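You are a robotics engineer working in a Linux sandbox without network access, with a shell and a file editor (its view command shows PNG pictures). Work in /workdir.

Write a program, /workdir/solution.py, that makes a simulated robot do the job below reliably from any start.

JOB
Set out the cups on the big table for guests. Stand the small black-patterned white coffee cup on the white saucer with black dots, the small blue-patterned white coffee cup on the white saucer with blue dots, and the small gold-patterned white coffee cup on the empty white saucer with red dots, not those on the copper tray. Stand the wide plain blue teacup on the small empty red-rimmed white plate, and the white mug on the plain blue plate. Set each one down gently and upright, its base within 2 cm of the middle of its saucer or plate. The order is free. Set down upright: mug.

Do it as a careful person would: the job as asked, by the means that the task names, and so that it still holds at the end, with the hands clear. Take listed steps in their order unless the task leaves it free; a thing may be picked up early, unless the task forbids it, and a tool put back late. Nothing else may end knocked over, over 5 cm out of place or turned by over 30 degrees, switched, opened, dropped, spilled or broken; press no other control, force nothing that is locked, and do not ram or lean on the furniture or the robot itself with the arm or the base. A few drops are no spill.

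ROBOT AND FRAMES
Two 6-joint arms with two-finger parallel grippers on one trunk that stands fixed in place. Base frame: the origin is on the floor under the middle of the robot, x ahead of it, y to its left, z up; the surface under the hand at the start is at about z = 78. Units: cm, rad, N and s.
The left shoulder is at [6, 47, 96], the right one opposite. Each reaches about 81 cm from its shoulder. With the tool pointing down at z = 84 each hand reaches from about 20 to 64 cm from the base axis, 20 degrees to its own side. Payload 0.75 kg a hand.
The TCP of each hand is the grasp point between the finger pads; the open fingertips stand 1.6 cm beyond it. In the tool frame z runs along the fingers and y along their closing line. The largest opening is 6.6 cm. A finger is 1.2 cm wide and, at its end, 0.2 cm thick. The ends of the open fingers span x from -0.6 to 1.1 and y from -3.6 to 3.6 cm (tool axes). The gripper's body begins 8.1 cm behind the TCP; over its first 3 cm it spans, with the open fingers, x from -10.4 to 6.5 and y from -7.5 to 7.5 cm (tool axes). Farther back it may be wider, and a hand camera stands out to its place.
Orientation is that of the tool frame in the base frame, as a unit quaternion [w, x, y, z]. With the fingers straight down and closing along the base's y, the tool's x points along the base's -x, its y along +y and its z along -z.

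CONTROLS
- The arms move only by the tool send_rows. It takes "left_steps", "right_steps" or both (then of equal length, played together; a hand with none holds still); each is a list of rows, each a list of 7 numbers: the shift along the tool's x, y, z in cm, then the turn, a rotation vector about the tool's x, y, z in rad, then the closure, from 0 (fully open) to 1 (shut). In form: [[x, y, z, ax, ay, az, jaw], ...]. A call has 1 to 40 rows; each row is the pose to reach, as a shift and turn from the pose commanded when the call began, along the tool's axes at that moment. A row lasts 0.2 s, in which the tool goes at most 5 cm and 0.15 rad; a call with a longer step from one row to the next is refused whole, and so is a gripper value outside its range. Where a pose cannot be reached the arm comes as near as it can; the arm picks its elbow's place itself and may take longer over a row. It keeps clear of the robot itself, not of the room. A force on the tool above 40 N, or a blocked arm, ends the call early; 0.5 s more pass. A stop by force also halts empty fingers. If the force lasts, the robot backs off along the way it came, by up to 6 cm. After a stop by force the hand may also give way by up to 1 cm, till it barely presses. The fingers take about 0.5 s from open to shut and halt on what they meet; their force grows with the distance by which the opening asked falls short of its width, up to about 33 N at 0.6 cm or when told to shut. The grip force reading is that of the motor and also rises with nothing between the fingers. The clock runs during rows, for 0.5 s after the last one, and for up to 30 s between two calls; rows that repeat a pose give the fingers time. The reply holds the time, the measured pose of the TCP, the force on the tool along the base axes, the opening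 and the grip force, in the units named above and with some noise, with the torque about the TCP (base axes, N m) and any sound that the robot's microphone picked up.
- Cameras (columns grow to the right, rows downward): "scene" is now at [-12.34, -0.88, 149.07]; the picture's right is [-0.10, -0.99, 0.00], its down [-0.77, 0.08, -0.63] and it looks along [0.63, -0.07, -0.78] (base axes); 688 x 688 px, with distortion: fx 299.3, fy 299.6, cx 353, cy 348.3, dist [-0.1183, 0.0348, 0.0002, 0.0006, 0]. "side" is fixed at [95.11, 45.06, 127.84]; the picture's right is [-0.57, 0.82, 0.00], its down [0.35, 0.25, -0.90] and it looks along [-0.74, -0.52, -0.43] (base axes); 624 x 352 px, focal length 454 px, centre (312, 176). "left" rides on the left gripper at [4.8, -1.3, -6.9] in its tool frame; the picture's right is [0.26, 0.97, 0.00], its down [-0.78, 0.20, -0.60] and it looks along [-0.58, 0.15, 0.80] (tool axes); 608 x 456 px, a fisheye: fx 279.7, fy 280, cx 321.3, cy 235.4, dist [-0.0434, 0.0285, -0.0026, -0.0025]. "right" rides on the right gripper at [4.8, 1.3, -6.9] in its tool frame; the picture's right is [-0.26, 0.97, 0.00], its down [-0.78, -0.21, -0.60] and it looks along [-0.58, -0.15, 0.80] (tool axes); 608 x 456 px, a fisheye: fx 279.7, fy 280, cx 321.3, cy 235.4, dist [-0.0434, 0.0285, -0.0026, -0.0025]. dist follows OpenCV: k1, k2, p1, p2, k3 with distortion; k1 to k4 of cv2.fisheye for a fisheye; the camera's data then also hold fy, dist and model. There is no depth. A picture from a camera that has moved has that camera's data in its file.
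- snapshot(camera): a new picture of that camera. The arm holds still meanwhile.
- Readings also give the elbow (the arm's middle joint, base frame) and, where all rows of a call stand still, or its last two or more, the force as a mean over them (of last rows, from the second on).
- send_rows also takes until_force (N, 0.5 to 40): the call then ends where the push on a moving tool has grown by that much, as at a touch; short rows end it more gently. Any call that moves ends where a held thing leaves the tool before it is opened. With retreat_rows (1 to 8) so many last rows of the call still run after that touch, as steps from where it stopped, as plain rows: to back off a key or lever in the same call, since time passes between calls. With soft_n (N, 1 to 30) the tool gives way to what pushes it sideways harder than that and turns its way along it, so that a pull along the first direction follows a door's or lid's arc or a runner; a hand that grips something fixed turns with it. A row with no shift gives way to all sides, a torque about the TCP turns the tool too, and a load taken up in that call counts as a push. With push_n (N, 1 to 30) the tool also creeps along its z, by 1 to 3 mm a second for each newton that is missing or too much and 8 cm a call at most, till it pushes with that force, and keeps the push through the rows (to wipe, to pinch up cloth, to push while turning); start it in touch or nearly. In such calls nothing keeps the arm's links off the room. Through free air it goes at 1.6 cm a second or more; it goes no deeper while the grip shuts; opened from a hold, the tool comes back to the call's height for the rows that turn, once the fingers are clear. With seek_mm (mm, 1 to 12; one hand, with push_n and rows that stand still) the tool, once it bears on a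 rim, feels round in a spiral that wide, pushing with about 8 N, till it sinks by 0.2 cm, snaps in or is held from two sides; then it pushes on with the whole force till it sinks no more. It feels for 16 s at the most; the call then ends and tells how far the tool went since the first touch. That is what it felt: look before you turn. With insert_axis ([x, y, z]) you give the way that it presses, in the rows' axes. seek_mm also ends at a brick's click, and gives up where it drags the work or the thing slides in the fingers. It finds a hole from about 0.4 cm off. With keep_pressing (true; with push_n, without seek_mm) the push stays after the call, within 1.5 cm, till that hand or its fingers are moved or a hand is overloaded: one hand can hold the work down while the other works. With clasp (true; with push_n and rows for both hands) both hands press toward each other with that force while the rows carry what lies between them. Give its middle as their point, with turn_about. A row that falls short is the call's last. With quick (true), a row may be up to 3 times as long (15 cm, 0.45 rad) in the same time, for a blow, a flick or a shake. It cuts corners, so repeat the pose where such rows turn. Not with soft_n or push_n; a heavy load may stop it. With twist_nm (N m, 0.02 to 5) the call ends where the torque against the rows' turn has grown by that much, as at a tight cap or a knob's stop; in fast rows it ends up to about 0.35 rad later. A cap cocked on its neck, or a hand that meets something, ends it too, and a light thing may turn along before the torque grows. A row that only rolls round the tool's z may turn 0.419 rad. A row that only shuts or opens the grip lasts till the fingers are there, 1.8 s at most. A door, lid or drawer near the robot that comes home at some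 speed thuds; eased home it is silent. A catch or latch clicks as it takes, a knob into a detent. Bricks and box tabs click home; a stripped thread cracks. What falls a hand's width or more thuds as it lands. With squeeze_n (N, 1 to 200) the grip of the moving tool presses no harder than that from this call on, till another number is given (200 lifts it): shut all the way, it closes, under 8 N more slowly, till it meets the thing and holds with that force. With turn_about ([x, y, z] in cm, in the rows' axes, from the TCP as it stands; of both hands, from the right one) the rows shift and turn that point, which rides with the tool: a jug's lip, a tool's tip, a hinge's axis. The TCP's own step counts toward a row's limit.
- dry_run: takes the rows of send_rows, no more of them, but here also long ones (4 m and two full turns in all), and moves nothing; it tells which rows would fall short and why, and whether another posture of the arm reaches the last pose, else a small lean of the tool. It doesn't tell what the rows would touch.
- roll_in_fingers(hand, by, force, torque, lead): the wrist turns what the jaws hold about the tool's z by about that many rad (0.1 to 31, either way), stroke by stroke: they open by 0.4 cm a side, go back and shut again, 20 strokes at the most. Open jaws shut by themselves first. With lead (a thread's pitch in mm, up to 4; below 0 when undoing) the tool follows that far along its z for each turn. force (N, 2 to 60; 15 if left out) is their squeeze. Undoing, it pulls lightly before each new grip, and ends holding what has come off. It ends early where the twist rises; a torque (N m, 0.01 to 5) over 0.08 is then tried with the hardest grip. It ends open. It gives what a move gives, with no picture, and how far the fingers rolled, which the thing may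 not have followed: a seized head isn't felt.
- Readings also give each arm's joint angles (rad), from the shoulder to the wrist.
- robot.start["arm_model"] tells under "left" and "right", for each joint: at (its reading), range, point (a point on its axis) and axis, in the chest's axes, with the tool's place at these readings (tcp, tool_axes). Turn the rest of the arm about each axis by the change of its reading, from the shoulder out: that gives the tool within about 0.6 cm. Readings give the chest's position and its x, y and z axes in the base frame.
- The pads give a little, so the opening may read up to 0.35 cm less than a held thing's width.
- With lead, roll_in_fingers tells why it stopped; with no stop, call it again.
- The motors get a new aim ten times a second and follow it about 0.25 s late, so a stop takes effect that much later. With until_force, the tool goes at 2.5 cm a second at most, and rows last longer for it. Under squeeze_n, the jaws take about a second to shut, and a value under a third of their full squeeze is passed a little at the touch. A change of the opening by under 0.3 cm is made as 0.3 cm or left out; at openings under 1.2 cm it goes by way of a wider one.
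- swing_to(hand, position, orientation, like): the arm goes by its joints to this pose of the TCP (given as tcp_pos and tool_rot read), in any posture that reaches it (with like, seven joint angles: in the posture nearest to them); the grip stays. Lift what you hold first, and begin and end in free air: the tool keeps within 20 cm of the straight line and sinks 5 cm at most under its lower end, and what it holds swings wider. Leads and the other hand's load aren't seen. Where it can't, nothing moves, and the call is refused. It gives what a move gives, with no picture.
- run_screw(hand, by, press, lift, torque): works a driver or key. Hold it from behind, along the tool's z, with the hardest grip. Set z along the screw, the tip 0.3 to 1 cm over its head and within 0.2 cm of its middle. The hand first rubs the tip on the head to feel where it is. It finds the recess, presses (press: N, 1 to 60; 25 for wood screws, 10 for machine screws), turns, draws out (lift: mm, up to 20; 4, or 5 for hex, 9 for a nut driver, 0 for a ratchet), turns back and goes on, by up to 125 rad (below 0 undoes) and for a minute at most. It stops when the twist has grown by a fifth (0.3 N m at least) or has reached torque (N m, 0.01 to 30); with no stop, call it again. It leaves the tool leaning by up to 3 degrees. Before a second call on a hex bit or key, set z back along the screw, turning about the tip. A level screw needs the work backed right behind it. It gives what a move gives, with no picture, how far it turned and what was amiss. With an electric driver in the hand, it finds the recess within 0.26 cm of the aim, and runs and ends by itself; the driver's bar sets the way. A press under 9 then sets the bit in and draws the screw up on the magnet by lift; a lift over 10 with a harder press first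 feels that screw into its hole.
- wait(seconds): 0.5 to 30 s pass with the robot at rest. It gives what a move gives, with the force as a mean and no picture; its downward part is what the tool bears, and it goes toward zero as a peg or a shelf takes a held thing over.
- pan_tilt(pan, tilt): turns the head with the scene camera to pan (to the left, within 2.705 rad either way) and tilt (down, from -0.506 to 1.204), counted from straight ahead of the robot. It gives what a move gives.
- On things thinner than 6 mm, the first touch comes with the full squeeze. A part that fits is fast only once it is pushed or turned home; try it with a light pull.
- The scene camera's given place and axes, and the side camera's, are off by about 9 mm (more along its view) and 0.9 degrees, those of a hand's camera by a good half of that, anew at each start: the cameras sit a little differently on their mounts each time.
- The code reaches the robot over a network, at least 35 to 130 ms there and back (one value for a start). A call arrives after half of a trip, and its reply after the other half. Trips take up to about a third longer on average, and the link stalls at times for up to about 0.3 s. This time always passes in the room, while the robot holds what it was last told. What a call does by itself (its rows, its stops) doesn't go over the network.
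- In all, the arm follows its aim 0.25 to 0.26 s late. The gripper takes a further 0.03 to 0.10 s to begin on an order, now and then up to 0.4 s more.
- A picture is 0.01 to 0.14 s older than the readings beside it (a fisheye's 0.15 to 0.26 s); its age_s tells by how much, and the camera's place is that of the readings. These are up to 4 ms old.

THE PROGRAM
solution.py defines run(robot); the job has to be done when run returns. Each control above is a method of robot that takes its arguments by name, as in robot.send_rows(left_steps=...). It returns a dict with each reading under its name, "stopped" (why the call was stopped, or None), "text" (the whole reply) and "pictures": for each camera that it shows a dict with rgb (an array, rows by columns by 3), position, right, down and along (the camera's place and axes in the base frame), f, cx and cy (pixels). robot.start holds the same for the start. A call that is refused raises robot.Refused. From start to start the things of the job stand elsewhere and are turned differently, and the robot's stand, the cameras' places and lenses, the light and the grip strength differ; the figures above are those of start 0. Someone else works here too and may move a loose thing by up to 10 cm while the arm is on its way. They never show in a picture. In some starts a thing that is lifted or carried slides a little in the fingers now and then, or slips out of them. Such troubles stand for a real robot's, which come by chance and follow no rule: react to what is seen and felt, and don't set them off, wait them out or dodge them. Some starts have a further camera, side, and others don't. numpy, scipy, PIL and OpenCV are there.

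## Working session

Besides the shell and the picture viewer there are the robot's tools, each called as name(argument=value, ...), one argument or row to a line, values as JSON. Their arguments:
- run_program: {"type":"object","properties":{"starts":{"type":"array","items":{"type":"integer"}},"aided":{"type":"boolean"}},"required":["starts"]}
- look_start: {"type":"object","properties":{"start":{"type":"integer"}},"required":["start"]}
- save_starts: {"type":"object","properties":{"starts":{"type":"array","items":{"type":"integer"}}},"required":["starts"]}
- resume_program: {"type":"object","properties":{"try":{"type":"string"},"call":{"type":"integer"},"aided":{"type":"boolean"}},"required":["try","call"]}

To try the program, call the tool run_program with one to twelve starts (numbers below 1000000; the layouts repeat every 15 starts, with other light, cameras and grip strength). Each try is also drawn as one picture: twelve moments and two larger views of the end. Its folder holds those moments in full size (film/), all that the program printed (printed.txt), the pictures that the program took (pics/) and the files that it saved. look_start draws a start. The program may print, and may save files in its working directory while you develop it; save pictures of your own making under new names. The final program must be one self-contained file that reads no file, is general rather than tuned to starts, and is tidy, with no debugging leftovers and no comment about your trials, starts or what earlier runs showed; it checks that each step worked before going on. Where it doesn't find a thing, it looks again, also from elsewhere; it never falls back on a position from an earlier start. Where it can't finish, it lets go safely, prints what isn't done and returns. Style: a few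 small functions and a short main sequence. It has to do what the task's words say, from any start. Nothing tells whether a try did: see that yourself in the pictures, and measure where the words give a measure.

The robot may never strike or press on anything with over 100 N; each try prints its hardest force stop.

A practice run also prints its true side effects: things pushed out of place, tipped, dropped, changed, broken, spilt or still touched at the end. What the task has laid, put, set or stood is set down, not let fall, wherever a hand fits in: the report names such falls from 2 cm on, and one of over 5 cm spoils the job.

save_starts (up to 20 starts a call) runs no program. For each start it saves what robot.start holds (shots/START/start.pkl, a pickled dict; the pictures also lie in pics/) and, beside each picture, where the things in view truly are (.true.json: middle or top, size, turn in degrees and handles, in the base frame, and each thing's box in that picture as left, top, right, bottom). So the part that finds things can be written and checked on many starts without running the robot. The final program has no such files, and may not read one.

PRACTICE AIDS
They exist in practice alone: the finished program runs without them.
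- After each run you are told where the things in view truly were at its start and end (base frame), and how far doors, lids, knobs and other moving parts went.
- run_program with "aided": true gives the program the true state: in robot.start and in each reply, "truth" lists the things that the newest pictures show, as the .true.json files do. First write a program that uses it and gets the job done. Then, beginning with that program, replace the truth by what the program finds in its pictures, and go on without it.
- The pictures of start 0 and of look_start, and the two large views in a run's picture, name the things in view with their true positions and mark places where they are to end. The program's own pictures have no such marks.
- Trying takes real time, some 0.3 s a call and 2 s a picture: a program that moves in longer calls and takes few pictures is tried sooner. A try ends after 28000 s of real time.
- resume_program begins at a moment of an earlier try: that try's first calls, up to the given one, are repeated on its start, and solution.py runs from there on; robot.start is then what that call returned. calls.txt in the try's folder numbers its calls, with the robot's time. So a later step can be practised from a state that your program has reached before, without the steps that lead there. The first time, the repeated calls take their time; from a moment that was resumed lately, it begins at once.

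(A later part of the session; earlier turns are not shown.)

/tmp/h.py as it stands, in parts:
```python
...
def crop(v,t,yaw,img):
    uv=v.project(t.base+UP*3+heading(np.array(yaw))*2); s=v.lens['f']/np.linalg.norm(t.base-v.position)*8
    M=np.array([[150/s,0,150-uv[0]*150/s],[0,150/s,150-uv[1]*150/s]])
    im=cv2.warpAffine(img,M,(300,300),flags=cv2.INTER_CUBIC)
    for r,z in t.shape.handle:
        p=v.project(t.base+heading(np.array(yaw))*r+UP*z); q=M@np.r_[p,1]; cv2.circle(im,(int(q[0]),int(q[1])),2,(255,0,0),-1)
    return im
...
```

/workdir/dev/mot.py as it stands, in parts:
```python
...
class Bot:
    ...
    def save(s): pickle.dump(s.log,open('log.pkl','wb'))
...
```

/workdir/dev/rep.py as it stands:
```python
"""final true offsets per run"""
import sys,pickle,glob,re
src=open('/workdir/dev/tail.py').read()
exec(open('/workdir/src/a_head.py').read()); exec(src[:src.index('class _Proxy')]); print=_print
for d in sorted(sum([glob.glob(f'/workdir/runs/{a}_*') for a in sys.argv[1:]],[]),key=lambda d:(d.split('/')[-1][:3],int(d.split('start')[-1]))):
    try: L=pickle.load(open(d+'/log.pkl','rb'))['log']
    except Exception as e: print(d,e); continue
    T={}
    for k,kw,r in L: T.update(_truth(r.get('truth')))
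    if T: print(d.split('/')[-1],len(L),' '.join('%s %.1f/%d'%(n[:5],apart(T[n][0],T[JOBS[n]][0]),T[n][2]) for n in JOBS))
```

run_program(
  starts=[9,10,11,12,13,14,1,4],
  aided=true,
)

```text
start 9: the program ran to its end; ended at 447 s after 217 calls; force stops 0; side effects: none; picture: runs/010_start9/film.png
truly, at the start (base frame, cm): black patterned coffee cup middle [31.4, -0.5, 80.6], turned 122.0 degrees; black patterned coffee saucer middle [43.0, -0.3, 78.8], turned -90.0 degrees; blue patterned coffee cup middle [30.6, 13.8, 80.6], turned -172.0 degrees; blue patterned coffee saucer middle [44.5, -11.5, 78.8], turned -180.0 degrees; gold patterned coffee cup middle [27.4, -14.4, 80.6], turned 95.0 degrees; tea saucer middle [43.0, 11.7, 78.8], turned -90.0 degrees; teacup middle [24.1, -35.8, 81.1], turned -90.0 degrees; meze plate middle [41.1, -28.1, 79.0], turned -83.0 degrees; mug middle [22.6, 28.9, 82.3], turned -90.0 degrees; blue dessert plate middle [38.1, 32.5, 79.0], turned 68.0 degrees; cherry stoner plunger middle [56.5, 29.0, 96.2], slid to -0.0 (shut 0.0, open 4.6); sugar cube middle [55.0, -19.1, 79.1], turned -91.0 degrees; sugar cube middle [55.0, -21.0, 79.1], turned -92.0 degrees; cherry middle [54.8, 15.1, 79.7], turned -36.0 degrees; sugar cube middle [55.0, -22.9, 79.1], turned -90.0 degrees; sugar bowl middle [56.0, -21.2, 79.8], turned -90.0 degrees
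truly, at the end (base frame, cm): black patterned coffee cup middle [32.2, 0.1, 80.6], turned 75.0 degrees; black patterned coffee saucer middle [43.0, -0.3, 78.8], turned -90.0 degrees; blue patterned coffee cup middle [44.2, -10.3, 81.1], turned 118.0 degrees; blue patterned coffee saucer middle [44.5, -11.5, 78.8], turned -180.0 degrees; gold patterned coffee cup middle [43.7, 12.7, 81.1], turned 48.0 degrees; tea saucer middle [43.0, 11.7, 78.8], turned -90.0 degrees; teacup middle [41.6, -29.3, 81.8], turned -72.0 degrees; meze plate middle [41.1, -28.1, 79.0], turned -83.0 degrees; mug middle [22.6, 28.9, 82.3], turned -90.0 degrees; blue dessert plate middle [38.1, 32.5, 79.0], turned 68.0 degrees; cherry stoner plunger middle [56.5, 29.0, 96.2], slid to -0.0 (shut 0.0, open 4.6); walnut middle [53.2, -47.8, 79.9], turned -97.0 degrees; brass mortar middle [56.0, 54.0, 82.3], turned -90.0 degrees; walnut middle [57.0, -45.9, 79.8], turned -179.0 degrees; wooden walnut bowl middle [57.0, -48.7, 80.1], turned -90.0 degrees; walnut middle [57.6, -51.5, 79.9], turned 1.0 degrees
truly, parts that move: cherry stoner plunger slides from 0 (shut) to 46 (open) mm: -0 at the start, -0 to -0 on the way, -0 at the end
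black cup: it is no longer where it was
black cup: it is no longer where it was
black cup: it is no longer where it was
black cup: the cup or its dish can't be seen
black cup: it is no longer where it was
black cup: the cup or its dish can't be seen
mug: it is no longer where it was
mug: it is no longer where it was
mug: it is no longer where it was
mug: it is no longer where it was
mug: it is no longer where it was
mug: it is no longer where it was
Not done: the black cup does not stand on the black-dotted saucer.
Not done: the mug does not stand on the blue plate.

start 10: the program ran to its end; ended at 264 s after 144 calls; force stops 0; side effects: none; picture: runs/010_start10/film.png
truly, at the start (base frame, cm): black patterned coffee cup middle [28.4, -0.6, 80.6], turned 80.0 degrees; black patterned coffee saucer middle [43.0, -0.3, 78.8], turned -90.0 degrees; blue patterned coffee cup middle [26.9, 9.9, 80.6], turned 158.0 degrees; blue patterned coffee saucer middle [43.0, -12.3, 78.8], turned -90.0 degrees; gold patterned coffee cup middle [30.2, -11.0, 80.6], turned -179.0 degrees; tea saucer middle [43.0, 11.7, 78.8], turned -90.0 degrees; teacup middle [26.2, -34.3, 81.1], turned -90.0 degrees; meze plate middle [39.3, -27.6, 79.0], turned -90.0 degrees; mug middle [29.0, 24.1, 82.3], turned -90.0 degrees; blue dessert plate middle [43.0, 27.0, 79.0], turned -90.0 degrees; cherry stoner plunger middle [56.5, 29.0, 96.2], slid to -0.0 (shut 0.0, open 4.6); cherry middle [54.8, 15.1, 79.7], turned -36.0 degrees; cherry middle [56.9, 17.1, 79.7], turned 52.0 degrees; cherry middle [57.1, 12.9, 79.7], turned 27.0 degrees; cherry dish middle [57.0, 15.0, 79.0], turned -90.0 degrees; cherry middle [58.7, 15.0, 79.7], turned -13.0 degrees
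truly, at the end (base frame, cm): black patterned coffee cup middle [43.7, 0.9, 81.1], turned 32.0 degrees; black patterned coffee saucer middle [43.0, -0.3, 78.8], turned -90.0 degrees; blue patterned coffee cup middle [42.6, -11.0, 81.1], turned 108.0 degrees; blue patterned coffee saucer middle [43.0, -12.3, 78.8], turned -90.0 degrees; gold patterned coffee cup middle [42.1, 10.7, 81.1], turned -109.0 degrees; tea saucer middle [43.0, 11.7, 78.8], turned -90.0 degrees; teacup middle [39.6, -28.9, 81.8], turned -89.0 degrees; meze plate middle [39.3, -27.6, 79.0], turned -90.0 degrees; mug middle [43.4, 25.9, 83.0], turned -69.0 degrees; blue dessert plate middle [43.0, 27.0, 79.0], turned -90.0 degrees; cherry stoner plunger middle [56.5, 29.0, 96.2], slid to -0.0 (shut 0.0, open 4.6); walnut middle [53.2, -47.8, 79.9], turned -97.0 degrees; walnut middle [57.0, -45.9, 79.8], turned -179.0 degrees; brass mortar middle [56.0, 54.0, 82.3], turned -90.0 degrees; wooden walnut bowl middle [57.0, -48.7, 80.1], turned -90.0 degrees; walnut middle [57.6, -51.5, 79.9], turned 1.0 degrees
truly, parts that move: cherry stoner plunger slides from 0 (shut) to 46 (open) mm: -0 at the start, -0 to -0 on the way, -0 at the end
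black cup: a finger met its rim
All five cups stand on their saucers and plates.

start 11: the program ran to its end; ended at 249 s after 135 calls; force stops 0; side effects: none; picture: runs/010_start11/film.png
truly, at the start (base frame, cm): black patterned coffee cup middle [24.2, 3.2, 80.6], turned 67.0 degrees; black patterned coffee saucer middle [39.6, 5.0, 78.8], turned -87.0 degrees; blue patterned coffee cup middle [29.0, 14.9, 80.6], turned -90.0 degrees; blue patterned coffee saucer middle [43.0, -7.3, 78.8], turned -90.0 degrees; gold patterned coffee cup middle [26.7, -8.3, 80.6], turned 89.0 degrees; tea saucer middle [43.0, 16.7, 78.8], turned -90.0 degrees; teacup middle [23.0, -21.8, 81.1], turned -90.0 degrees; meze plate middle [41.0, -21.0, 79.0], turned -90.0 degrees; mug middle [23.6, 25.8, 82.3], turned -90.0 degrees; blue dessert plate middle [43.0, 32.0, 79.0], turned -90.0 degrees; cherry stoner plunger middle [56.5, 34.0, 96.2], slid to -0.0 (shut 0.0, open 4.6); sugar cube middle [55.0, -14.1, 79.1], turned -91.0 degrees; sugar cube middle [55.0, -16.0, 79.1], turned -92.0 degrees; sugar cube middle [55.0, -17.9, 79.1], turned -90.0 degrees; sugar bowl middle [56.0, -16.2, 79.8], turned -90.0 degrees; cherry middle [54.8, 20.1, 79.7], turned -36.0 degrees
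truly, at the end (base frame, cm): black patterned coffee cup middle [40.3, 6.1, 81.1], turned 46.0 degrees; black patterned coffee saucer middle [39.6, 5.0, 78.8], turned -87.0 degrees; blue patterned coffee cup middle [43.4, -8.1, 81.1], turned -64.0 degrees; blue patterned coffee saucer middle [43.0, -7.3, 78.8], turned -90.0 degrees; gold patterned coffee cup middle [43.4, 18.1, 81.1], turned 62.0 degrees; tea saucer middle [43.0, 16.7, 78.8], turned -90.0 degrees; teacup middle [42.1, -21.8, 81.8], turned -42.0 degrees; meze plate middle [41.0, -21.0, 79.0], turned -90.0 degrees; mug middle [43.7, 30.6, 83.0], turned -68.0 degrees; blue dessert plate middle [43.0, 32.0, 79.0], turned -90.0 degrees; cherry stoner plunger middle [56.5, 34.0, 96.2], slid to -0.0 (shut 0.0, open 4.6); walnut middle [53.2, -42.8, 79.9], turned -97.0 degrees; walnut middle [57.0, -40.9, 79.8], turned -179.0 degrees; wooden walnut bowl middle [57.0, -43.7, 80.1], turned -90.0 degrees; walnut middle [57.6, -46.5, 79.9], turned 1.0 degrees; cherry stoner middle [58.0, 34.0, 84.5], turned -90.0 degrees
truly, parts that move: cherry stoner plunger slides from 0 (shut) to 46 (open) mm: -0 at the start, -0 to -0 on the way, -0 at the end
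mug: it is no longer where it was
All five cups stand on their saucers and plates.

start 12: the program ran to its end; ended at 348 s after 180 calls; force stops 0; side effects: none; picture: runs/010_start12/film.png
truly, at the start (base frame, cm): black patterned coffee cup middle [25.9, -2.0, 80.6], turned -18.0 degrees; black patterned coffee saucer middle [43.0, -0.3, 78.8], turned -90.0 degrees; blue patterned coffee cup middle [24.5, 8.3, 80.6], turned -39.0 degrees; blue patterned coffee saucer middle [43.0, -12.3, 78.8], turned -90.0 degrees; gold patterned coffee cup middle [31.6, -12.6, 80.6], turned 169.0 degrees; tea saucer middle [39.4, 11.8, 78.8], turned 7.0 degrees; teacup middle [25.3, -32.5, 81.1], turned -90.0 degrees; meze plate middle [41.0, -26.0, 79.0], turned -90.0 degrees; mug middle [24.3, 26.2, 82.3], turned -90.0 degrees; blue dessert plate middle [43.0, 27.0, 79.0], turned -90.0 degrees; cherry stoner plunger middle [56.5, 29.0, 96.2], slid to -0.0 (shut 0.0, open 4.6); cherry middle [54.8, 15.1, 79.7], turned -36.0 degrees; cherry middle [56.9, 17.1, 79.7], turned 52.0 degrees; cherry middle [57.1, 12.9, 79.7], turned 27.0 degrees; cherry dish middle [57.0, 15.0, 79.0], turned -90.0 degrees; cherry middle [58.7, 15.0, 79.7], turned -13.0 degrees
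truly, at the end (base frame, cm): black patterned coffee cup middle [43.7, -0.7, 81.1], turned -30.0 degrees; black patterned coffee saucer middle [43.0, -0.3, 78.8], turned -90.0 degrees; blue patterned coffee cup middle [42.3, -12.7, 81.1], turned -128.0 degrees; blue patterned coffee saucer middle [43.0, -12.3, 78.8], turned -90.0 degrees; gold patterned coffee cup middle [38.2, 11.1, 81.1], turned -149.0 degrees; tea saucer middle [39.4, 11.8, 78.8], turned 7.0 degrees; teacup middle [41.0, -27.4, 81.8], turned -93.0 degrees; meze plate middle [41.0, -26.0, 79.0], turned -90.0 degrees; mug middle [43.7, 25.6, 83.0], turned -66.0 degrees; blue dessert plate middle [43.2, 26.8, 79.0], turned -90.0 degrees; cherry stoner plunger middle [56.5, 29.0, 96.2], slid to -0.0 (shut 0.0, open 4.6); walnut middle [53.2, -47.8, 79.9], turned -97.0 degrees; brass mortar middle [56.0, 54.0, 82.3], turned -90.0 degrees; walnut middle [57.0, -45.9, 79.8], turned -179.0 degrees; wooden walnut bowl middle [57.0, -48.7, 80.1], turned -90.0 degrees; walnut middle [57.6, -51.5, 79.9], turned 1.0 degrees
truly, parts that move: cherry stoner plunger slides from 0 (shut) to 46 (open) mm: -0 at the start, -0 to -0 on the way, -0 at the end
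mug: it is no longer where it was
mug: it is no longer where it was
mug: it is no longer where it was
mug: it is no longer where it was
mug: it is no longer where it was
Not done: the mug does not stand on the blue plate.

start 13: the program ran to its end; ended at 277 s after 156 calls; force stops 0; side effects: none; picture: runs/010_start13/film.png
truly, at the start (base frame, cm): black patterned coffee cup middle [23.8, 3.5, 80.6], turned 152.0 degrees; black patterned coffee saucer middle [43.0, 4.7, 78.8], turned -90.0 degrees; blue patterned coffee cup middle [25.0, 15.1, 80.6], turned -180.0 degrees; blue patterned coffee saucer middle [43.0, -7.3, 78.8], turned -90.0 degrees; gold patterned coffee cup middle [25.7, -6.9, 80.6], turned -43.0 degrees; tea saucer middle [43.0, 16.7, 78.8], turned -90.0 degrees; teacup middle [24.0, -22.2, 81.1], turned -90.0 degrees; meze plate middle [41.0, -21.0, 79.0], turned -90.0 degrees; mug middle [27.0, 36.0, 82.3], turned -90.0 degrees; blue dessert plate middle [43.0, 32.0, 79.0], turned -90.0 degrees; sugar cube middle [55.0, -14.1, 79.1], turned -91.0 degrees; sugar cube middle [55.0, -16.0, 79.1], turned -92.0 degrees; sugar cube middle [55.0, -17.9, 79.1], turned -90.0 degrees; sugar bowl middle [56.0, -16.2, 79.8], turned -90.0 degrees; sugar cube middle [57.0, -14.1, 79.1], turned -93.0 degrees; pomegranate half middle [58.9, -3.0, 81.1], turned -90.0 degrees
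truly, at the end (base frame, cm): black patterned coffee cup middle [42.5, 3.7, 81.1], turned -103.0 degrees; black patterned coffee saucer middle [43.0, 4.7, 78.8], turned -90.0 degrees; blue patterned coffee cup middle [42.1, -5.9, 81.1], turned 112.0 degrees; blue patterned coffee saucer middle [43.0, -7.3, 78.8], turned -90.0 degrees; gold patterned coffee cup middle [44.0, 17.2, 81.1], turned 14.0 degrees; tea saucer middle [43.0, 16.7, 78.8], turned -90.0 degrees; teacup middle [41.4, -22.0, 81.8], turned -72.0 degrees; meze plate middle [41.0, -21.0, 79.0], turned -90.0 degrees; mug middle [44.0, 30.5, 83.0], turned -62.0 degrees; blue dessert plate middle [43.0, 32.0, 79.0], turned -90.0 degrees; cherry stoner plunger middle [56.5, 34.0, 96.2], slid to -0.0 (shut 0.0, open 4.6); walnut middle [53.2, -42.8, 79.9], turned -97.0 degrees; walnut middle [57.0, -40.9, 79.8], turned -179.0 degrees; wooden walnut bowl middle [57.0, -43.7, 80.1], turned -90.0 degrees; cherry stoner middle [58.0, 34.0, 84.5], turned -90.0 degrees; walnut middle [57.6, -46.5, 79.9], turned 1.0 degrees
truly, parts that move: cherry stoner plunger slides from 0 (shut) to 46 (open) mm: -0 at the start, -0 to -0 on the way, -0 at the end
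gold cup: it slid to the fingertips
All five cups stand on their saucers and plates.

start 14: the program ran to its end; ended at 270 s after 146 calls; force stops 0; side effects: none; picture: runs/010_start14/film.png
truly, at the start (base frame, cm): black patterned coffee cup middle [28.7, 1.1, 80.6], turned 2.0 degrees; black patterned coffee saucer middle [43.0, -0.3, 78.8], turned -90.0 degrees; blue patterned coffee cup middle [27.1, 14.2, 80.6], turned -3.0 degrees; blue patterned coffee saucer middle [43.0, -12.3, 78.8], turned -90.0 degrees; gold patterned coffee cup middle [23.7, -13.6, 80.6], turned 58.0 degrees; tea saucer middle [43.0, 11.7, 78.8], turned -90.0 degrees; teacup middle [27.0, -26.9, 81.1], turned -90.0 degrees; meze plate middle [41.0, -26.0, 79.0], turned -90.0 degrees; mug middle [27.6, 27.7, 82.3], turned -90.0 degrees; blue dessert plate middle [42.2, 31.2, 79.0], turned 177.0 degrees; cherry stoner plunger middle [56.5, 29.0, 96.2], slid to -0.0 (shut 0.0, open 4.6); cherry middle [54.8, 15.1, 79.7], turned -36.0 degrees; cherry middle [57.1, 12.9, 79.7], turned 27.0 degrees; cherry middle [56.9, 17.1, 79.7], turned 52.0 degrees; cherry dish middle [57.0, 15.0, 79.0], turned -90.0 degrees; cherry middle [58.7, 15.0, 79.7], turned -13.0 degrees
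truly, at the end (base frame, cm): black patterned coffee cup middle [43.7, 0.3, 81.1], turned 16.0 degrees; black patterned coffee saucer middle [43.0, -0.3, 78.8], turned -90.0 degrees; blue patterned coffee cup middle [43.0, -12.5, 81.1], turned -97.0 degrees; blue patterned coffee saucer middle [43.0, -12.3, 78.8], turned -90.0 degrees; gold patterned coffee cup middle [43.5, 13.2, 81.1], turned 57.0 degrees; tea saucer middle [43.0, 11.7, 78.8], turned -90.0 degrees; teacup middle [41.1, -27.1, 81.8], turned -93.0 degrees; meze plate middle [41.0, -26.0, 79.0], turned -90.0 degrees; mug middle [42.8, 29.9, 83.0], turned -70.0 degrees; blue dessert plate middle [42.2, 31.2, 79.0], turned 177.0 degrees; cherry stoner plunger middle [56.5, 29.0, 96.2], slid to -0.0 (shut 0.0, open 4.6); walnut middle [53.2, -47.8, 79.9], turned -97.0 degrees; brass mortar middle [56.0, 54.0, 82.3], turned -90.0 degrees; walnut middle [57.0, -45.9, 79.8], turned -179.0 degrees; wooden walnut bowl middle [57.0, -48.7, 80.1], turned -90.0 degrees; walnut middle [57.6, -51.5, 79.9], turned 1.0 degrees
truly, parts that move: cherry stoner plunger slides from 0 (shut) to 46 (open) mm: -0 at the start, -0 to -0 on the way, -0 at the end
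mug: a finger met its rim
All five cups stand on their saucers and plates.

start 1: the program ran to its end; ended at 367 s after 183 calls; force stops 0; side effects: none; picture: runs/010_start1/film.png
truly, at the start (base frame, cm): black patterned coffee cup middle [28.2, -4.1, 80.6], turned -160.0 degrees; black patterned coffee saucer middle [42.5, -5.3, 78.8], turned 87.0 degrees; blue patterned coffee cup middle [32.8, 5.6, 80.6], turned -106.0 degrees; blue patterned coffee saucer middle [48.0, -17.3, 78.8], turned -90.0 degrees; gold patterned coffee cup middle [30.0, -22.3, 80.6], turned 106.0 degrees; tea saucer middle [48.0, 6.7, 78.8], turned -90.0 degrees; teacup middle [30.8, -38.6, 81.1], turned -90.0 degrees; meze plate middle [46.0, -31.0, 79.0], turned -90.0 degrees; mug middle [32.5, 19.7, 82.3], turned -90.0 degrees; blue dessert plate middle [48.0, 22.0, 79.0], turned -90.0 degrees; cherry stoner plunger middle [61.5, 24.0, 96.2], slid to -0.0 (shut 0.0, open 4.6); sugar cube middle [60.0, -24.1, 79.1], turned -91.0 degrees; sugar cube middle [60.0, -26.0, 79.1], turned -92.0 degrees; sugar cube middle [60.0, -27.9, 79.1], turned -90.0 degrees; sugar bowl middle [61.0, -26.2, 79.8], turned -90.0 degrees; cherry middle [59.8, 10.1, 79.7], turned -36.0 degrees
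truly, at the end (base frame, cm): black patterned coffee cup middle [41.8, -4.6, 81.1], turned 134.0 degrees; black patterned coffee saucer middle [42.5, -5.2, 78.8], turned 87.0 degrees; blue patterned coffee cup middle [46.8, -17.1, 81.1], turned -152.0 degrees; blue patterned coffee saucer middle [48.0, -17.3, 78.8], turned -90.0 degrees; gold patterned coffee cup middle [48.5, 7.7, 81.1], turned 63.0 degrees; tea saucer middle [48.0, 6.7, 78.8], turned -90.0 degrees; teacup middle [46.4, -31.7, 81.8], turned -87.0 degrees; meze plate middle [46.3, -31.0, 79.0], turned -90.0 degrees; mug middle [46.3, 22.8, 83.0], turned 152.0 degrees; blue dessert plate middle [48.0, 22.0, 79.0], turned -90.0 degrees; walnut middle [58.2, -52.8, 79.9], turned -97.0 degrees; brass mortar middle [61.0, 49.0, 82.3], turned -90.0 degrees; cherry stoner plunger middle [61.5, 24.0, 96.2], slid to -0.0 (shut 0.0, open 4.6)
truly, parts that move: cherry stoner plunger slides from 0 (shut) to 46 (open) mm: -0 at the start, -0 to -0 on the way, -0 at the end
mug: it is no longer where it was
mug: it is no longer where it was
mug: it is no longer where it was
mug: it is no longer where it was
mug: it is no longer where it was
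Not done: the mug does not stand on the blue plate.

start 4: the program ran to its end; ended at 536 s after 327 calls; force stops 0; side effects: none; picture: runs/010_start4/film.png
truly, at the start (base frame, cm): black patterned coffee cup middle [24.9, 5.9, 80.6], turned 172.0 degrees; black patterned coffee saucer middle [38.7, 4.6, 78.8], turned 179.0 degrees; blue patterned coffee cup middle [24.2, 18.5, 80.6], turned -165.0 degrees; blue patterned coffee saucer middle [43.0, -7.3, 78.8], turned -90.0 degrees; gold patterned coffee cup middle [24.2, -7.9, 80.6], turned -95.0 degrees; tea saucer middle [43.0, 16.7, 78.8], turned -90.0 degrees; teacup middle [24.9, -20.1, 81.1], turned -90.0 degrees; meze plate middle [41.0, -21.0, 79.0], turned -90.0 degrees; mug middle [29.7, 32.3, 82.3], turned -90.0 degrees; blue dessert plate middle [43.0, 32.0, 79.0], turned -90.0 degrees; sugar cube middle [55.0, -14.1, 79.1], turned -91.0 degrees; pomegranate half middle [58.9, -3.0, 81.1], turned -90.0 degrees; sugar cube middle [55.0, -16.0, 79.1], turned -92.0 degrees; sugar bowl middle [56.0, -16.2, 79.8], turned -90.0 degrees; sugar cube middle [55.0, -17.9, 79.1], turned -90.0 degrees; sugar cube middle [57.0, -14.1, 79.1], turned -93.0 degrees
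truly, at the end (base frame, cm): black patterned coffee cup middle [38.6, 3.5, 81.1], turned -109.0 degrees; black patterned coffee saucer middle [38.7, 4.6, 78.8], turned 179.0 degrees; blue patterned coffee cup middle [42.4, -6.0, 81.1], turned 116.0 degrees; blue patterned coffee saucer middle [43.0, -7.3, 78.8], turned -90.0 degrees; gold patterned coffee cup middle [44.2, 16.7, 81.1], turned -27.0 degrees; tea saucer middle [43.0, 16.7, 78.8], turned -90.0 degrees; teacup middle [41.0, -22.0, 81.8], turned -93.0 degrees; meze plate middle [41.0, -21.0, 79.0], turned -90.0 degrees; mug middle [43.6, 30.5, 83.0], turned -69.0 degrees; blue dessert plate middle [43.0, 32.0, 79.0], turned -90.0 degrees; cherry stoner plunger middle [56.5, 34.0, 96.2], slid to -0.0 (shut 0.0, open 4.6); walnut middle [53.2, -42.8, 79.9], turned -97.0 degrees; walnut middle [57.0, -40.9, 79.8], turned -179.0 degrees; wooden walnut bowl middle [57.0, -43.7, 80.1], turned -90.0 degrees; walnut middle [57.6, -46.5, 79.9], turned 1.0 degrees; cherry stoner middle [58.0, 34.0, 84.5], turned -90.0 degrees
truly, parts that move: cherry stoner plunger slides from 0 (shut) to 46 (open) mm: -0 at the start, -0 to -0 on the way, -0 at the end
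gold cup: it is no longer where it was
gold cup: it found nothing to stand on; putting it aside
All five cups stand on their saucers and plates.
```

```bash
cd /workdir && python3 dev/rep.py 010; cut -c1-220 runs/010_start9/out.txt | head -80
```

```text
010_start1 183 black 0.1/0 mug 0.3/0 teacu 0.6/0 blue  0.7/0 gold  0.3/0
010_start4 327 black 0.3/0 mug 0.0/0 teacu 0.3/0 blue  0.6/0 gold  0.6/0
010_start9 217 black 11.0/0 mug 15.6/0 teacu 0.1/0 blue  0.5/0 gold  0.4/0
010_start10 144 black 0.7/0 mug 0.4/0 teacu 0.3/0 blue  0.5/0 gold  0.7/0
010_start11 135 black 0.5/0 mug 0.1/0 teacu 0.2/0 blue  0.0/0 gold  0.6/0
010_start12 180 black 0.0/0 mug 0.3/0 teacu 0.1/0 blue  0.3/0 gold  0.5/0
010_start13 156 black 0.4/0 mug 0.3/0 teacu 0.2/0 blue  0.8/0 gold  0.3/0
010_start14 146 black 0.4/0 mug 0.2/0 teacu 0.3/0 blue  0.7/0 gold  0.8/0
survey #4 missing - | scores [0.32 0.7  0.57 0.61 0.66 0.79 0.63 0.71 0.74 0.7 ] | set {}
   map err [32.3   0.53 33.67  0.71  0.91  0.68  0.37  0.22  0.34  0.21]
mount left [0.03 0.73 0.21] 0.72
skew left [ 2.43 -4.04 -4.2 ] [ 0.67 -0.64  0.04] 0.28
mount right [ 0.76 -0.2  -0.77] 0.68
skew right [-1.85 -0.54 -1.43] [ 0.54 -0.87 -0.16] 0.51
survey #12 missing - | scores [0.31 0.7  0.57 0.61 0.67 0.8  0.63 0.71 0.73 0.7 ] | set {}
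   map err [31.41  0.5  34.54  0.33  0.32  0.71  0.87  0.93  0.67  0.96]
   pinch cost 2.3 left yaw -90 lean 20
PLAN black cup [23.99 32.42 78.  ] left yaw -90 lean 20 -> dish [42.27  0.28 78.  ]
   track #14 blue cup LOST 
black cup: it is no longer where it was
survey #18 missing - | scores [0.31 0.7  0.56 0.61 0.66 0.8  0.63 0.71 0.73 0.7 ] | set {}
   map err [31.4   0.48 34.53  0.33  0.32  0.7   0.88  0.93  0.7   0.96]
   pinch cost 2.3 left yaw -90 lean 20
PLAN black cup [23.99 32.41 78.  ] left yaw -90 lean 20 -> dish [42.27  0.28 78.  ]
   track #20 blue cup LOST 
black cup: it is no longer where it was
survey #24 missing - | scores [0.31 0.7  0.57 0.61 0.66 0.8  0.63 0.71 0.73 0.7 ] | set {}
   map err [31.44  0.5  34.54  0.33  0.34  0.71  0.88  0.93  0.7   0.97]
   pinch cost 2.3 left yaw -90 lean 20
PLAN black cup [23.99 32.42 78.  ] left yaw -90 lean 20 -> dish [42.27  0.28 78.  ]
   track #26 blue cup LOST 
black cup: it is no longer where it was
survey #34 missing {'black cup'} | scores [0.32 0.7  0.61 0.67 0.8  0.63 0.71 0.73 0.7 ] | set {}
   map err [31.39  0.49  0.33  0.34  0.7   0.87  0.94  0.68  0.96]
black cup: the cup or its dish can't be seen
survey #38 missing - | scores [0.3  0.71 0.57 0.61 0.67 0.79 0.63 0.69 0.74 0.7 ] | set {}
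   map err [31.44  0.51 34.55  0.34  0.34  0.7   0.93  1.01  0.67  0.97]
   pinch cost 2.3 left yaw -90 lean 20
PLAN black cup [23.97 32.42 78.  ] left yaw -90 lean 20 -> dish [42.24  0.37 78.  ]
   track #40 blue cup LOST 
black cup: it is no longer where it was
survey #48 missing {'black cup'} | scores [0.31 0.71 0.61 0.67 0.79 0.62 0.7  0.73 0.68] | set {}
   map err [31.43  0.47  0.37  0.31  0.67  0.86  0.98  0.61  0.97]
black cup: the cup or its dish can't be seen
survey #52 missing - | scores [0.32 0.71 0.55 0.63 0.67 0.79 0.62 0.69 0.74 0.68] | set {}
   map err [31.52  0.51 34.54  0.29  0.36  0.7   0.84  1.    0.6   0.94]
   pinch cost 4.2 left yaw -90 lean 10
PLAN mug [49.5  14.08 78.  ] left yaw -90 lean 10 -> dish [37.4  32.57 78.  ]
   track #54 mug LOST 
mug: it is no longer where it was
survey #60 missing - | scores [0.32 0.71 0.57 0.59 0.67 0.8  0.62 0.69 0.73 0.68] | set {}
   map err [31.45  0.49 34.39  0.37  0.31  0.7   0.91  0.98  0.7   1.01]
   pinch cost 4.1 left yaw -90 lean 10
PLAN mug [49.48 14.18 78.  ] left yaw -90 lean 10 -> dish [37.41 32.59 78.  ]
   track #62 mug LOST 
mug: it is no longer where it was
survey #70 missing {'black cup'} | scores [0.32 0.71 0.62 0.68 0.79 0.62 0.69 0.73 0.7 ] | set {}
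   map err [31.46  0.47  0.26  0.33  0.68  0.88  1.01  0.68  0.93]
   pinch cost 4.1 left yaw -90 lean 10
PLAN mug [49.47 14.15 78.  ] left yaw -90 lean 10 -> dish [37.42 32.56 78.  ]
   track #72 mug LOST 
mug: it is no longer where it was
survey #80 missing {'black cup'} | scores [0.31 0.71 0.61 0.68 0.8  0.63 0.7  0.73 0.69] | set {}
   map err [31.48  0.49  0.26  0.35  0.71  0.88  0.99  0.65  0.94]
   pinch cost 3.9 left yaw -90 lean 10
PLAN mug [49.28 13.8  78.  ] left yaw -90 lean 10 -> dish [37.4  32.58 78.  ]
   track #82 mug LOST 
mug: it is no longer where it was
survey #88 missing - | scores [0.31 0.71 0.57 0.61 0.67 0.8  0.61 0.69 0.73 0.69] | set {}
   map err [31.48  0.46 34.44  0.21  0.32  0.71  0.91  0.99  0.68  0.91]
   pinch cost 3.9 left yaw -90 lean 10
PLAN mug [49.27 13.77 78.  ] left yaw -90 lean 10 -> dish [37.39 32.58 78.  ]
   track #90 mug LOST 
mug: it is no longer where it was
survey #98 missing {'black cup'} | scores [0.33 0.71 0.59 0.67 0.79 0.63 0.7  0.74 0.69] | set {}
   map err [31.53  0.5   0.34  0.34  0.71  0.92  1.    0.67  0.97]
   pinch cost 4.2 left yaw -90 lean 10
PLAN mug [49.5  14.06 78.  ] left yaw -90 lean 10 -> dish [37.39 32.6  78.  ]
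   track #100 mug LOST 
mug: it is no longer where it was
survey #106 missing - | scores [0.3  0.7  0.56 0.6  0.67 0.79 0.62 0.7  0.73 0.7 ] | set {}
   map err [31.51  0.47 34.54  0.33  0.33  0.71  0.91  0.97  0.68  0.98]
   pinch cost 0.1 right yaw 30 lean 7
PLAN teacup [ 23.67 -34.31  78.  ] right yaw 30 lean 7 -> dish [ 40.32 -27.63  78.  ]
   track #108 teacup 0.72 shift [0.16 0.08 0.02] err [-0.27  0.27  0.02] tilt 0/0
   handle err 0 (was 0)
   pinch cost 0.0 right yaw 45 lean 7
   track #111 teacup 0.69 shift [ 0.03 -0.01 -0.01] err [-0.24  0.26  0.01] tilt 0/0
```

```bash
cd /workdir && cut -c1-220 runs/010_start12/out.txt | sed -n 1,200p | grep -v "pinch cost" | tail -60; cat dev/ds.py
```

```text
PLAN blue cup [24.19  8.93 78.  ] right yaw 75 lean 20 -> dish [ 42.15 -12.05  78.  ]
   track #81 blue cup 0.57 shift [-0.35  0.19 -0.66] err [ 0.    0.29 -0.66] tilt 0/0
   handle err 2 (was 6)
   track #86 blue cup 0.51 shift [-0.07 -0.19 -0.22] err [-0.07  0.1  -0.88] tilt 0/0
   handle err 6 (was 2)
   load #93 0.48 gap 0.47 slide [0.22 0.27 0.65] turn 2 [23.59  9.23 81.72] tilt 2 err [-0.12  0.11 -0.88] tilt 2/2
   way [21.12  9.14 86.76] [21.12  9.14 87.24] [31.69 -0.21 87.23] [42.26 -9.56 87.23] [42.26 -9.56 87.23] yaw 0 lean 18
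   load #96 0.42 gap 0.47 slide [-0.01  0.03 -0.  ] turn 1 [ 42.18 -11.76  82.57] tilt 2 err [ 0.36  0.36 -0.03] tilt 2/4
   track #96 blue-dotted saucer 0.75 shift [ 0.83  0.24 -0.15] err [-0.02  0.49 -0.15] tilt 0/0
   set #100 blue cup err [ 0.43  0.52 -0.02] tilt 0/1 true offset [-0.18  0.17  0.5 ]
survey #105 missing - | scores [0.48 0.64 0.53 0.57 0.62 0.65 0.44 0.63 0.55 0.78] | set {'black cup': 0.3, 'mug': 0.3, 'teacup': 0.4, 'blue cup': 0.4}
   map err [0.85 0.69 0.46 0.39 0.07 0.93 1.   0.8  0.73 0.87]
PLAN gold cup [ 32.5  -12.77  78.  ] left yaw -59 lean 40 -> dish [38.66 11.34 78.  ]
   track #107 gold cup 0.58 shift [ 0.13  0.01 -0.17] err [ 0.2   0.   -0.17] tilt 0/0
   handle err 3 (was 4)
   track #110 gold cup 0.47 shift [ 0.1  -0.01 -0.01] err [ 0.3  -0.01 -0.19] tilt 0/0
   handle err 4 (was 3)
   load #116 0.43 gap 0.65 slide [0.23 0.4  0.46] turn 6 [ 33.43 -13.27  81.56] tilt 6 err [ 0.3  -0.03 -0.15] tilt 6/8
   way [ 35.03 -11.57  86.62] [ 35.03 -11.57  87.26] [37.37  6.93 87.25] [39.71 13.43 87.25] [39.71 13.43 87.25] yaw -28 lean 34
   load #120 0.37 gap 0.64 slide [-0.02 -0.01 -0.01] turn 0 [38.6  11.25 82.09] tilt 0 err [ 0.24  0.13 -0.01] tilt 0/2
   track #120 red-dotted saucer 0.72 shift [ 0.15  0.65 -0.19] err [-0.59  0.19 -0.19] tilt 0/0
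   set #125 gold cup err [ 0.23  0.1  -0.05] tilt 0/3 true offset [-0.66 -0.19  0.6 ]
survey #130 missing - | scores [0.33 0.64 0.52 0.57 0.57 0.65 0.44 0.62 0.61 0.65] | set {'black cup': 0.3, 'teacup': 0.4, 'blue cup': 0.5, 'gold cup': 0.4}
   map err [15.34  0.69  0.46  0.39  0.3   0.94  0.99  0.83  0.95  0.88]
PLAN mug [48.5  12.72 78.7 ] left yaw 1 lean 30 -> dish [43.02 25.88 78.  ]
   track #132 mug 0.44 shift [ 0.88  2.22 -0.28] err [  6.32 -12.12  -0.33] tilt 0/0
   handle err 178 (was 107)
   track #135 mug LOST 
mug: it is no longer where it was
survey #140 missing - | scores [0.33 0.64 0.53 0.57 0.58 0.65 0.45 0.62 0.61 0.65] | set {'black cup': 0.3, 'teacup': 0.4, 'blue cup': 0.5, 'gold cup': 0.4}
   map err [15.32  0.67  0.46  0.39  0.3   0.93  0.99  0.81  0.97  0.87]
PLAN mug [48.41 12.71 78.7 ] left yaw 1 lean 30 -> dish [43.03 25.89 78.  ]
   track #142 mug 0.42 shift [ 0.85  2.15 -0.51] err [  6.21 -12.21  -0.56] tilt 0/0
   handle err 178 (was 107)
   track #145 mug LOST 
mug: it is no longer where it was
survey #150 missing - | scores [0.33 0.64 0.52 0.57 0.58 0.65 0.44 0.62 0.61 0.65] | set {'black cup': 0.3, 'teacup': 0.4, 'blue cup': 0.5, 'gold cup': 0.4}
   map err [15.33  0.68  0.46  0.39  0.3   0.93  0.99  0.81  0.95  0.87]
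PLAN mug [48.44 12.71 78.7 ] left yaw 1 lean 30 -> dish [43.02 25.88 78.  ]
   track #152 mug 0.44 shift [ 0.73  2.08 -0.33] err [  6.11 -12.27  -0.38] tilt 0/0
   handle err 178 (was 107)
   track #155 mug LOST 
mug: it is no longer where it was
survey #160 missing - | scores [0.34 0.64 0.53 0.57 0.57 0.65 0.44 0.62 0.61 0.65] | set {'black cup': 0.3, 'teacup': 0.4, 'blue cup': 0.5, 'gold cup': 0.5}
   map err [15.32  0.68  0.46  0.39  0.31  0.92  1.    0.82  0.95  0.87]
PLAN mug [48.43 12.71 78.7 ] left yaw 1 lean 30 -> dish [43.02 25.9  78.  ]
   track #162 mug 0.43 shift [ 0.95  2.15 -0.41] err [  6.33 -12.2   -0.46] tilt 0/0
   handle err 178 (was 107)
   track #165 mug LOST 
mug: it is no longer where it was
survey #170 missing - | scores [0.34 0.64 0.52 0.57 0.57 0.65 0.45 0.62 0.61 0.65] | set {'black cup': 0.3, 'teacup': 0.4, 'blue cup': 0.5, 'gold cup': 0.4}
   map err [15.33  0.68  0.46  0.39  0.3   0.93  0.99  0.81  0.96  0.87]
PLAN mug [48.43 12.71 78.7 ] left yaw 1 lean 30 -> dish [43.02 25.89 78.  ]
   track #172 mug 0.43 shift [ 0.95  2.25 -0.45] err [  6.33 -12.1   -0.5 ] tilt 0/0
   handle err 178 (was 107)
   track #175 mug LOST 
mug: it is no longer where it was
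survey #180 missing - | scores [0.33 0.64 0.52 0.57 0.57 0.65 0.44 0.62 0.61 0.65] | set {'black cup': 0.3, 'teacup': 0.4, 'blue cup': 0.5, 'gold cup': 0.4}
   map err [15.34  0.69  0.46  0.39  0.31  0.93  1.    0.81  0.95  0.87]
Not done: the mug does not stand on the blue plate.
import pickle,glob,numpy as np
from PIL import Image
exec(open('/workdir/src/a_head.py').read()+open('/workdir/src/b_vision.py').read())
np.set_printoptions(precision=2,suppress=True,linewidth=200)
import os
def files(d,L):
    fs=sorted(f for f in glob.glob(d+'/pics/*.png') if not os.path.basename(f).startswith('000'))
    return dict(zip([i for i,(k,_,_) in enumerate(L,1) if k=='snapshot'],fs))
def looks(pat='*'):
    out=[]
    for d in sorted(glob.glob(f'/workdir/runs/{pat}')):
        if os.path.exists(d+'/looks.pkl'): out+=pickle.load(open(d+'/looks.pkl','rb'))
        elif os.path.exists(d+'/out.txt'):
            D=pickle.load(open(d+'/log.pkl','rb')); F=files(d,D['log'])
            out+=[dict(l,run=d,file=F[l['call']]) for l in D.get('looks',[])]
    return out
def view_of(l):
    v=View(dict(l['lens'],rgb=np.array(Image.open(l['file']).convert('RGB')))); v.position=l['position']; v.axes=l['axes']; return v
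def thing(d): return Thing(THINGS[d['shape']][0],d['base'].copy(),d['axis'],d['handle'] if 'handle' in d else heading(ROUND[d['votes'].argmax()]),d['score'])
def to_base(l,t): return replace(t,base=l['tcp']+l['tool']@t.base,axis=l['tool']@t.axis)
def draw(v,im,pts,col,r=1):
    for p in v.project(pts): cv2.circle(im,(int(p[0]*8),int(p[1]*8)),r*8,col,-1,shift=3)
def tag(l): return l['run'].split('/')[-1].replace('_start','s')+'#%d'%l['call']
```

```bash
cd /workdir && cat dev/t_scene.py dev/t_survey.py dev/t_rep.py; ls runs/010_start9/pics | head; ls shots | wc -l
```

```text
"""run detect+name on logged scene pictures"""
import sys
exec(open('/workdir/solution.py').read()); print=_print
import pickle,glob,os
from PIL import Image
rows=[]
for d in sys.argv[2:]:
    L=pickle.load(open(d+'/log.pkl','rb'))['log']
    fs=sorted(f for f in glob.glob(d+'/pics/*.png') if not os.path.basename(f).startswith('000'))
    F=dict(zip([i for i,(k,_,_) in enumerate(L,1) if k=='snapshot'],fs)); last=None
    for i,(k,kw,r) in enumerate(L,1):
        if k=='snapshot' and kw['camera']=='scene':
            T=_truth(r['truth']); key=str({n:np.round(v[0]) for n,v in T.items()})
            if key==last: continue
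            last=key
            v=View(dict(r['pictures']['scene'],rgb=np.array(Image.open(F[i]).convert('RGB'))))
            S=detect(v); N=name_things(S,{})
            rows.append(dict(run=d,i=i,T=T,N={n:(t.base,t.score,t.hue,t.handle) for n,t in N.items()},extra=[(t.shape.radius,t.base,t.score,t.hue) for t in S if not any(t is x for x in N.values())]))
pickle.dump(rows,open(sys.argv[1],'wb'))
import sys,pickle,json,time; sys.path.insert(0,'dev')
exec(open('src/a_head.py').read()+open('src/b_vision.py').read())
from vis0 import true_things
np.set_printoptions(precision=2,suppress=True,linewidth=200)
KS={'coffee':COFFEE_CUP,'teacup':TEACUP,'mug':MUG,'saucer':SAUCER,'meze':WHITE_PLATE,'blueplate':BLUE_PLATE}
rows=[]
for i in range(int(sys.argv[1]),60,2):
    s=pickle.load(open(f'shots/{i}/start.pkl','rb')); v=View(s['pictures']['scene']); t0=time.time()
    TT=true_things(json.load(open(f'shots/{i}/pics/000_scene.true.json'))['things'])
    for k,sh in KS.items():
        for t in find(v,sh,(17,-58),(60,58),8):
            n=[(n,c,y) for n,(kk,c,y,_) in TT.items() if kk==k and apart(c,t.base)<(4.5 if sh.wall==0 else 3.8)]
            ink=saucer_print(v,t) if k=='saucer' else cup_print(v,t) if k=='coffee' else np.zeros(3)
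            he=hs=0
            if n and sh.wall:
                a,sc=handle_scores(v,t); he=np.degrees(wrap(a[sc.argmax()]-np.radians(n[0][2]))); hs=sc.max()
            rows.append(dict(i=i,k=k,name=n[0][0] if n else None,err=t.base-n[0][1] if n else None,base=t.base,score=t.score,glaze=glaze_match(v,t),ink=ink,hue=hue(ink),he=he,hs=hs))
print(time.time()-t0)
pickle.dump(rows,open(f'/tmp/rows{sys.argv[1]}.pkl','wb'))
import pickle,numpy as np
np.set_printoptions(precision=2,suppress=True,linewidth=200)
rows=sum((pickle.load(open(f'/tmp/rows{k}.pkl','rb')) for k in(0,1)),[])
P=lambda a:np.percentile(a,[0,5,50,95,100])
for k in dict.fromkeys(r['k'] for r in rows):
    R=[r for r in rows if r['k']==k]
    for n in dict.fromkeys(r['name'] for r in R):
        if n is None: continue
        Q=[max((r for r in R if r['name']==n and r['i']==i),key=lambda r:r['score']) for i in sorted({r['i'] for r in R if r['name']==n})]
        print(n[:28].ljust(28),len(Q),'score',P([r['score'] for r in Q]),'glaze',P([r['glaze'] for r in Q]),'hue',P([r['hue'] for r in Q]),'ink',P([r['ink'].sum() for r in Q]))
        if Q[0]['hs']: print('      handle err',np.sort(np.abs([r['he'] for r in Q]))[-8:],'score',P([r['hs'] for r in Q]),[round(float(r['hs']),2) for r in Q if abs(r['he'])>20])
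    F=sorted([r for r in R if r['name'] is None and r['glaze']>0.4],key=lambda r:-r['score'])[:4]
    for r in F: print('    false',k,r['i'],r['base'],'%.2f %.2f'%(r['score'],r['glaze']),r['ink'])
000_left.json
000_left.png
000_right.json
000_right.png
000_scene.json
000_scene.png
000_side.json
000_side.png
005_scene.json
005_scene.png
60
```

```bash
cd /workdir && python3 -c "
from PIL import Image
import glob
a=sorted(glob.glob('runs/010_start9/pics/*scene.png'))[2]
b=sorted(glob.glob('runs/010_start12/pics/*scene.png'))[-1]
c=sorted(glob.glob('runs/010_start1/pics/*scene.png'))[-1]
ims=[Image.open(f).crop((60,180,640,480)).resize((1160,600),Image.LANCZOS) for f in (a,b,c)]
W=Image.new('RGB',(1160,1800))
for i,m in enumerate(ims): W.paste(m,(0,600*i))
W.save('/tmp/v.png')"
```

```text
(no output)
```

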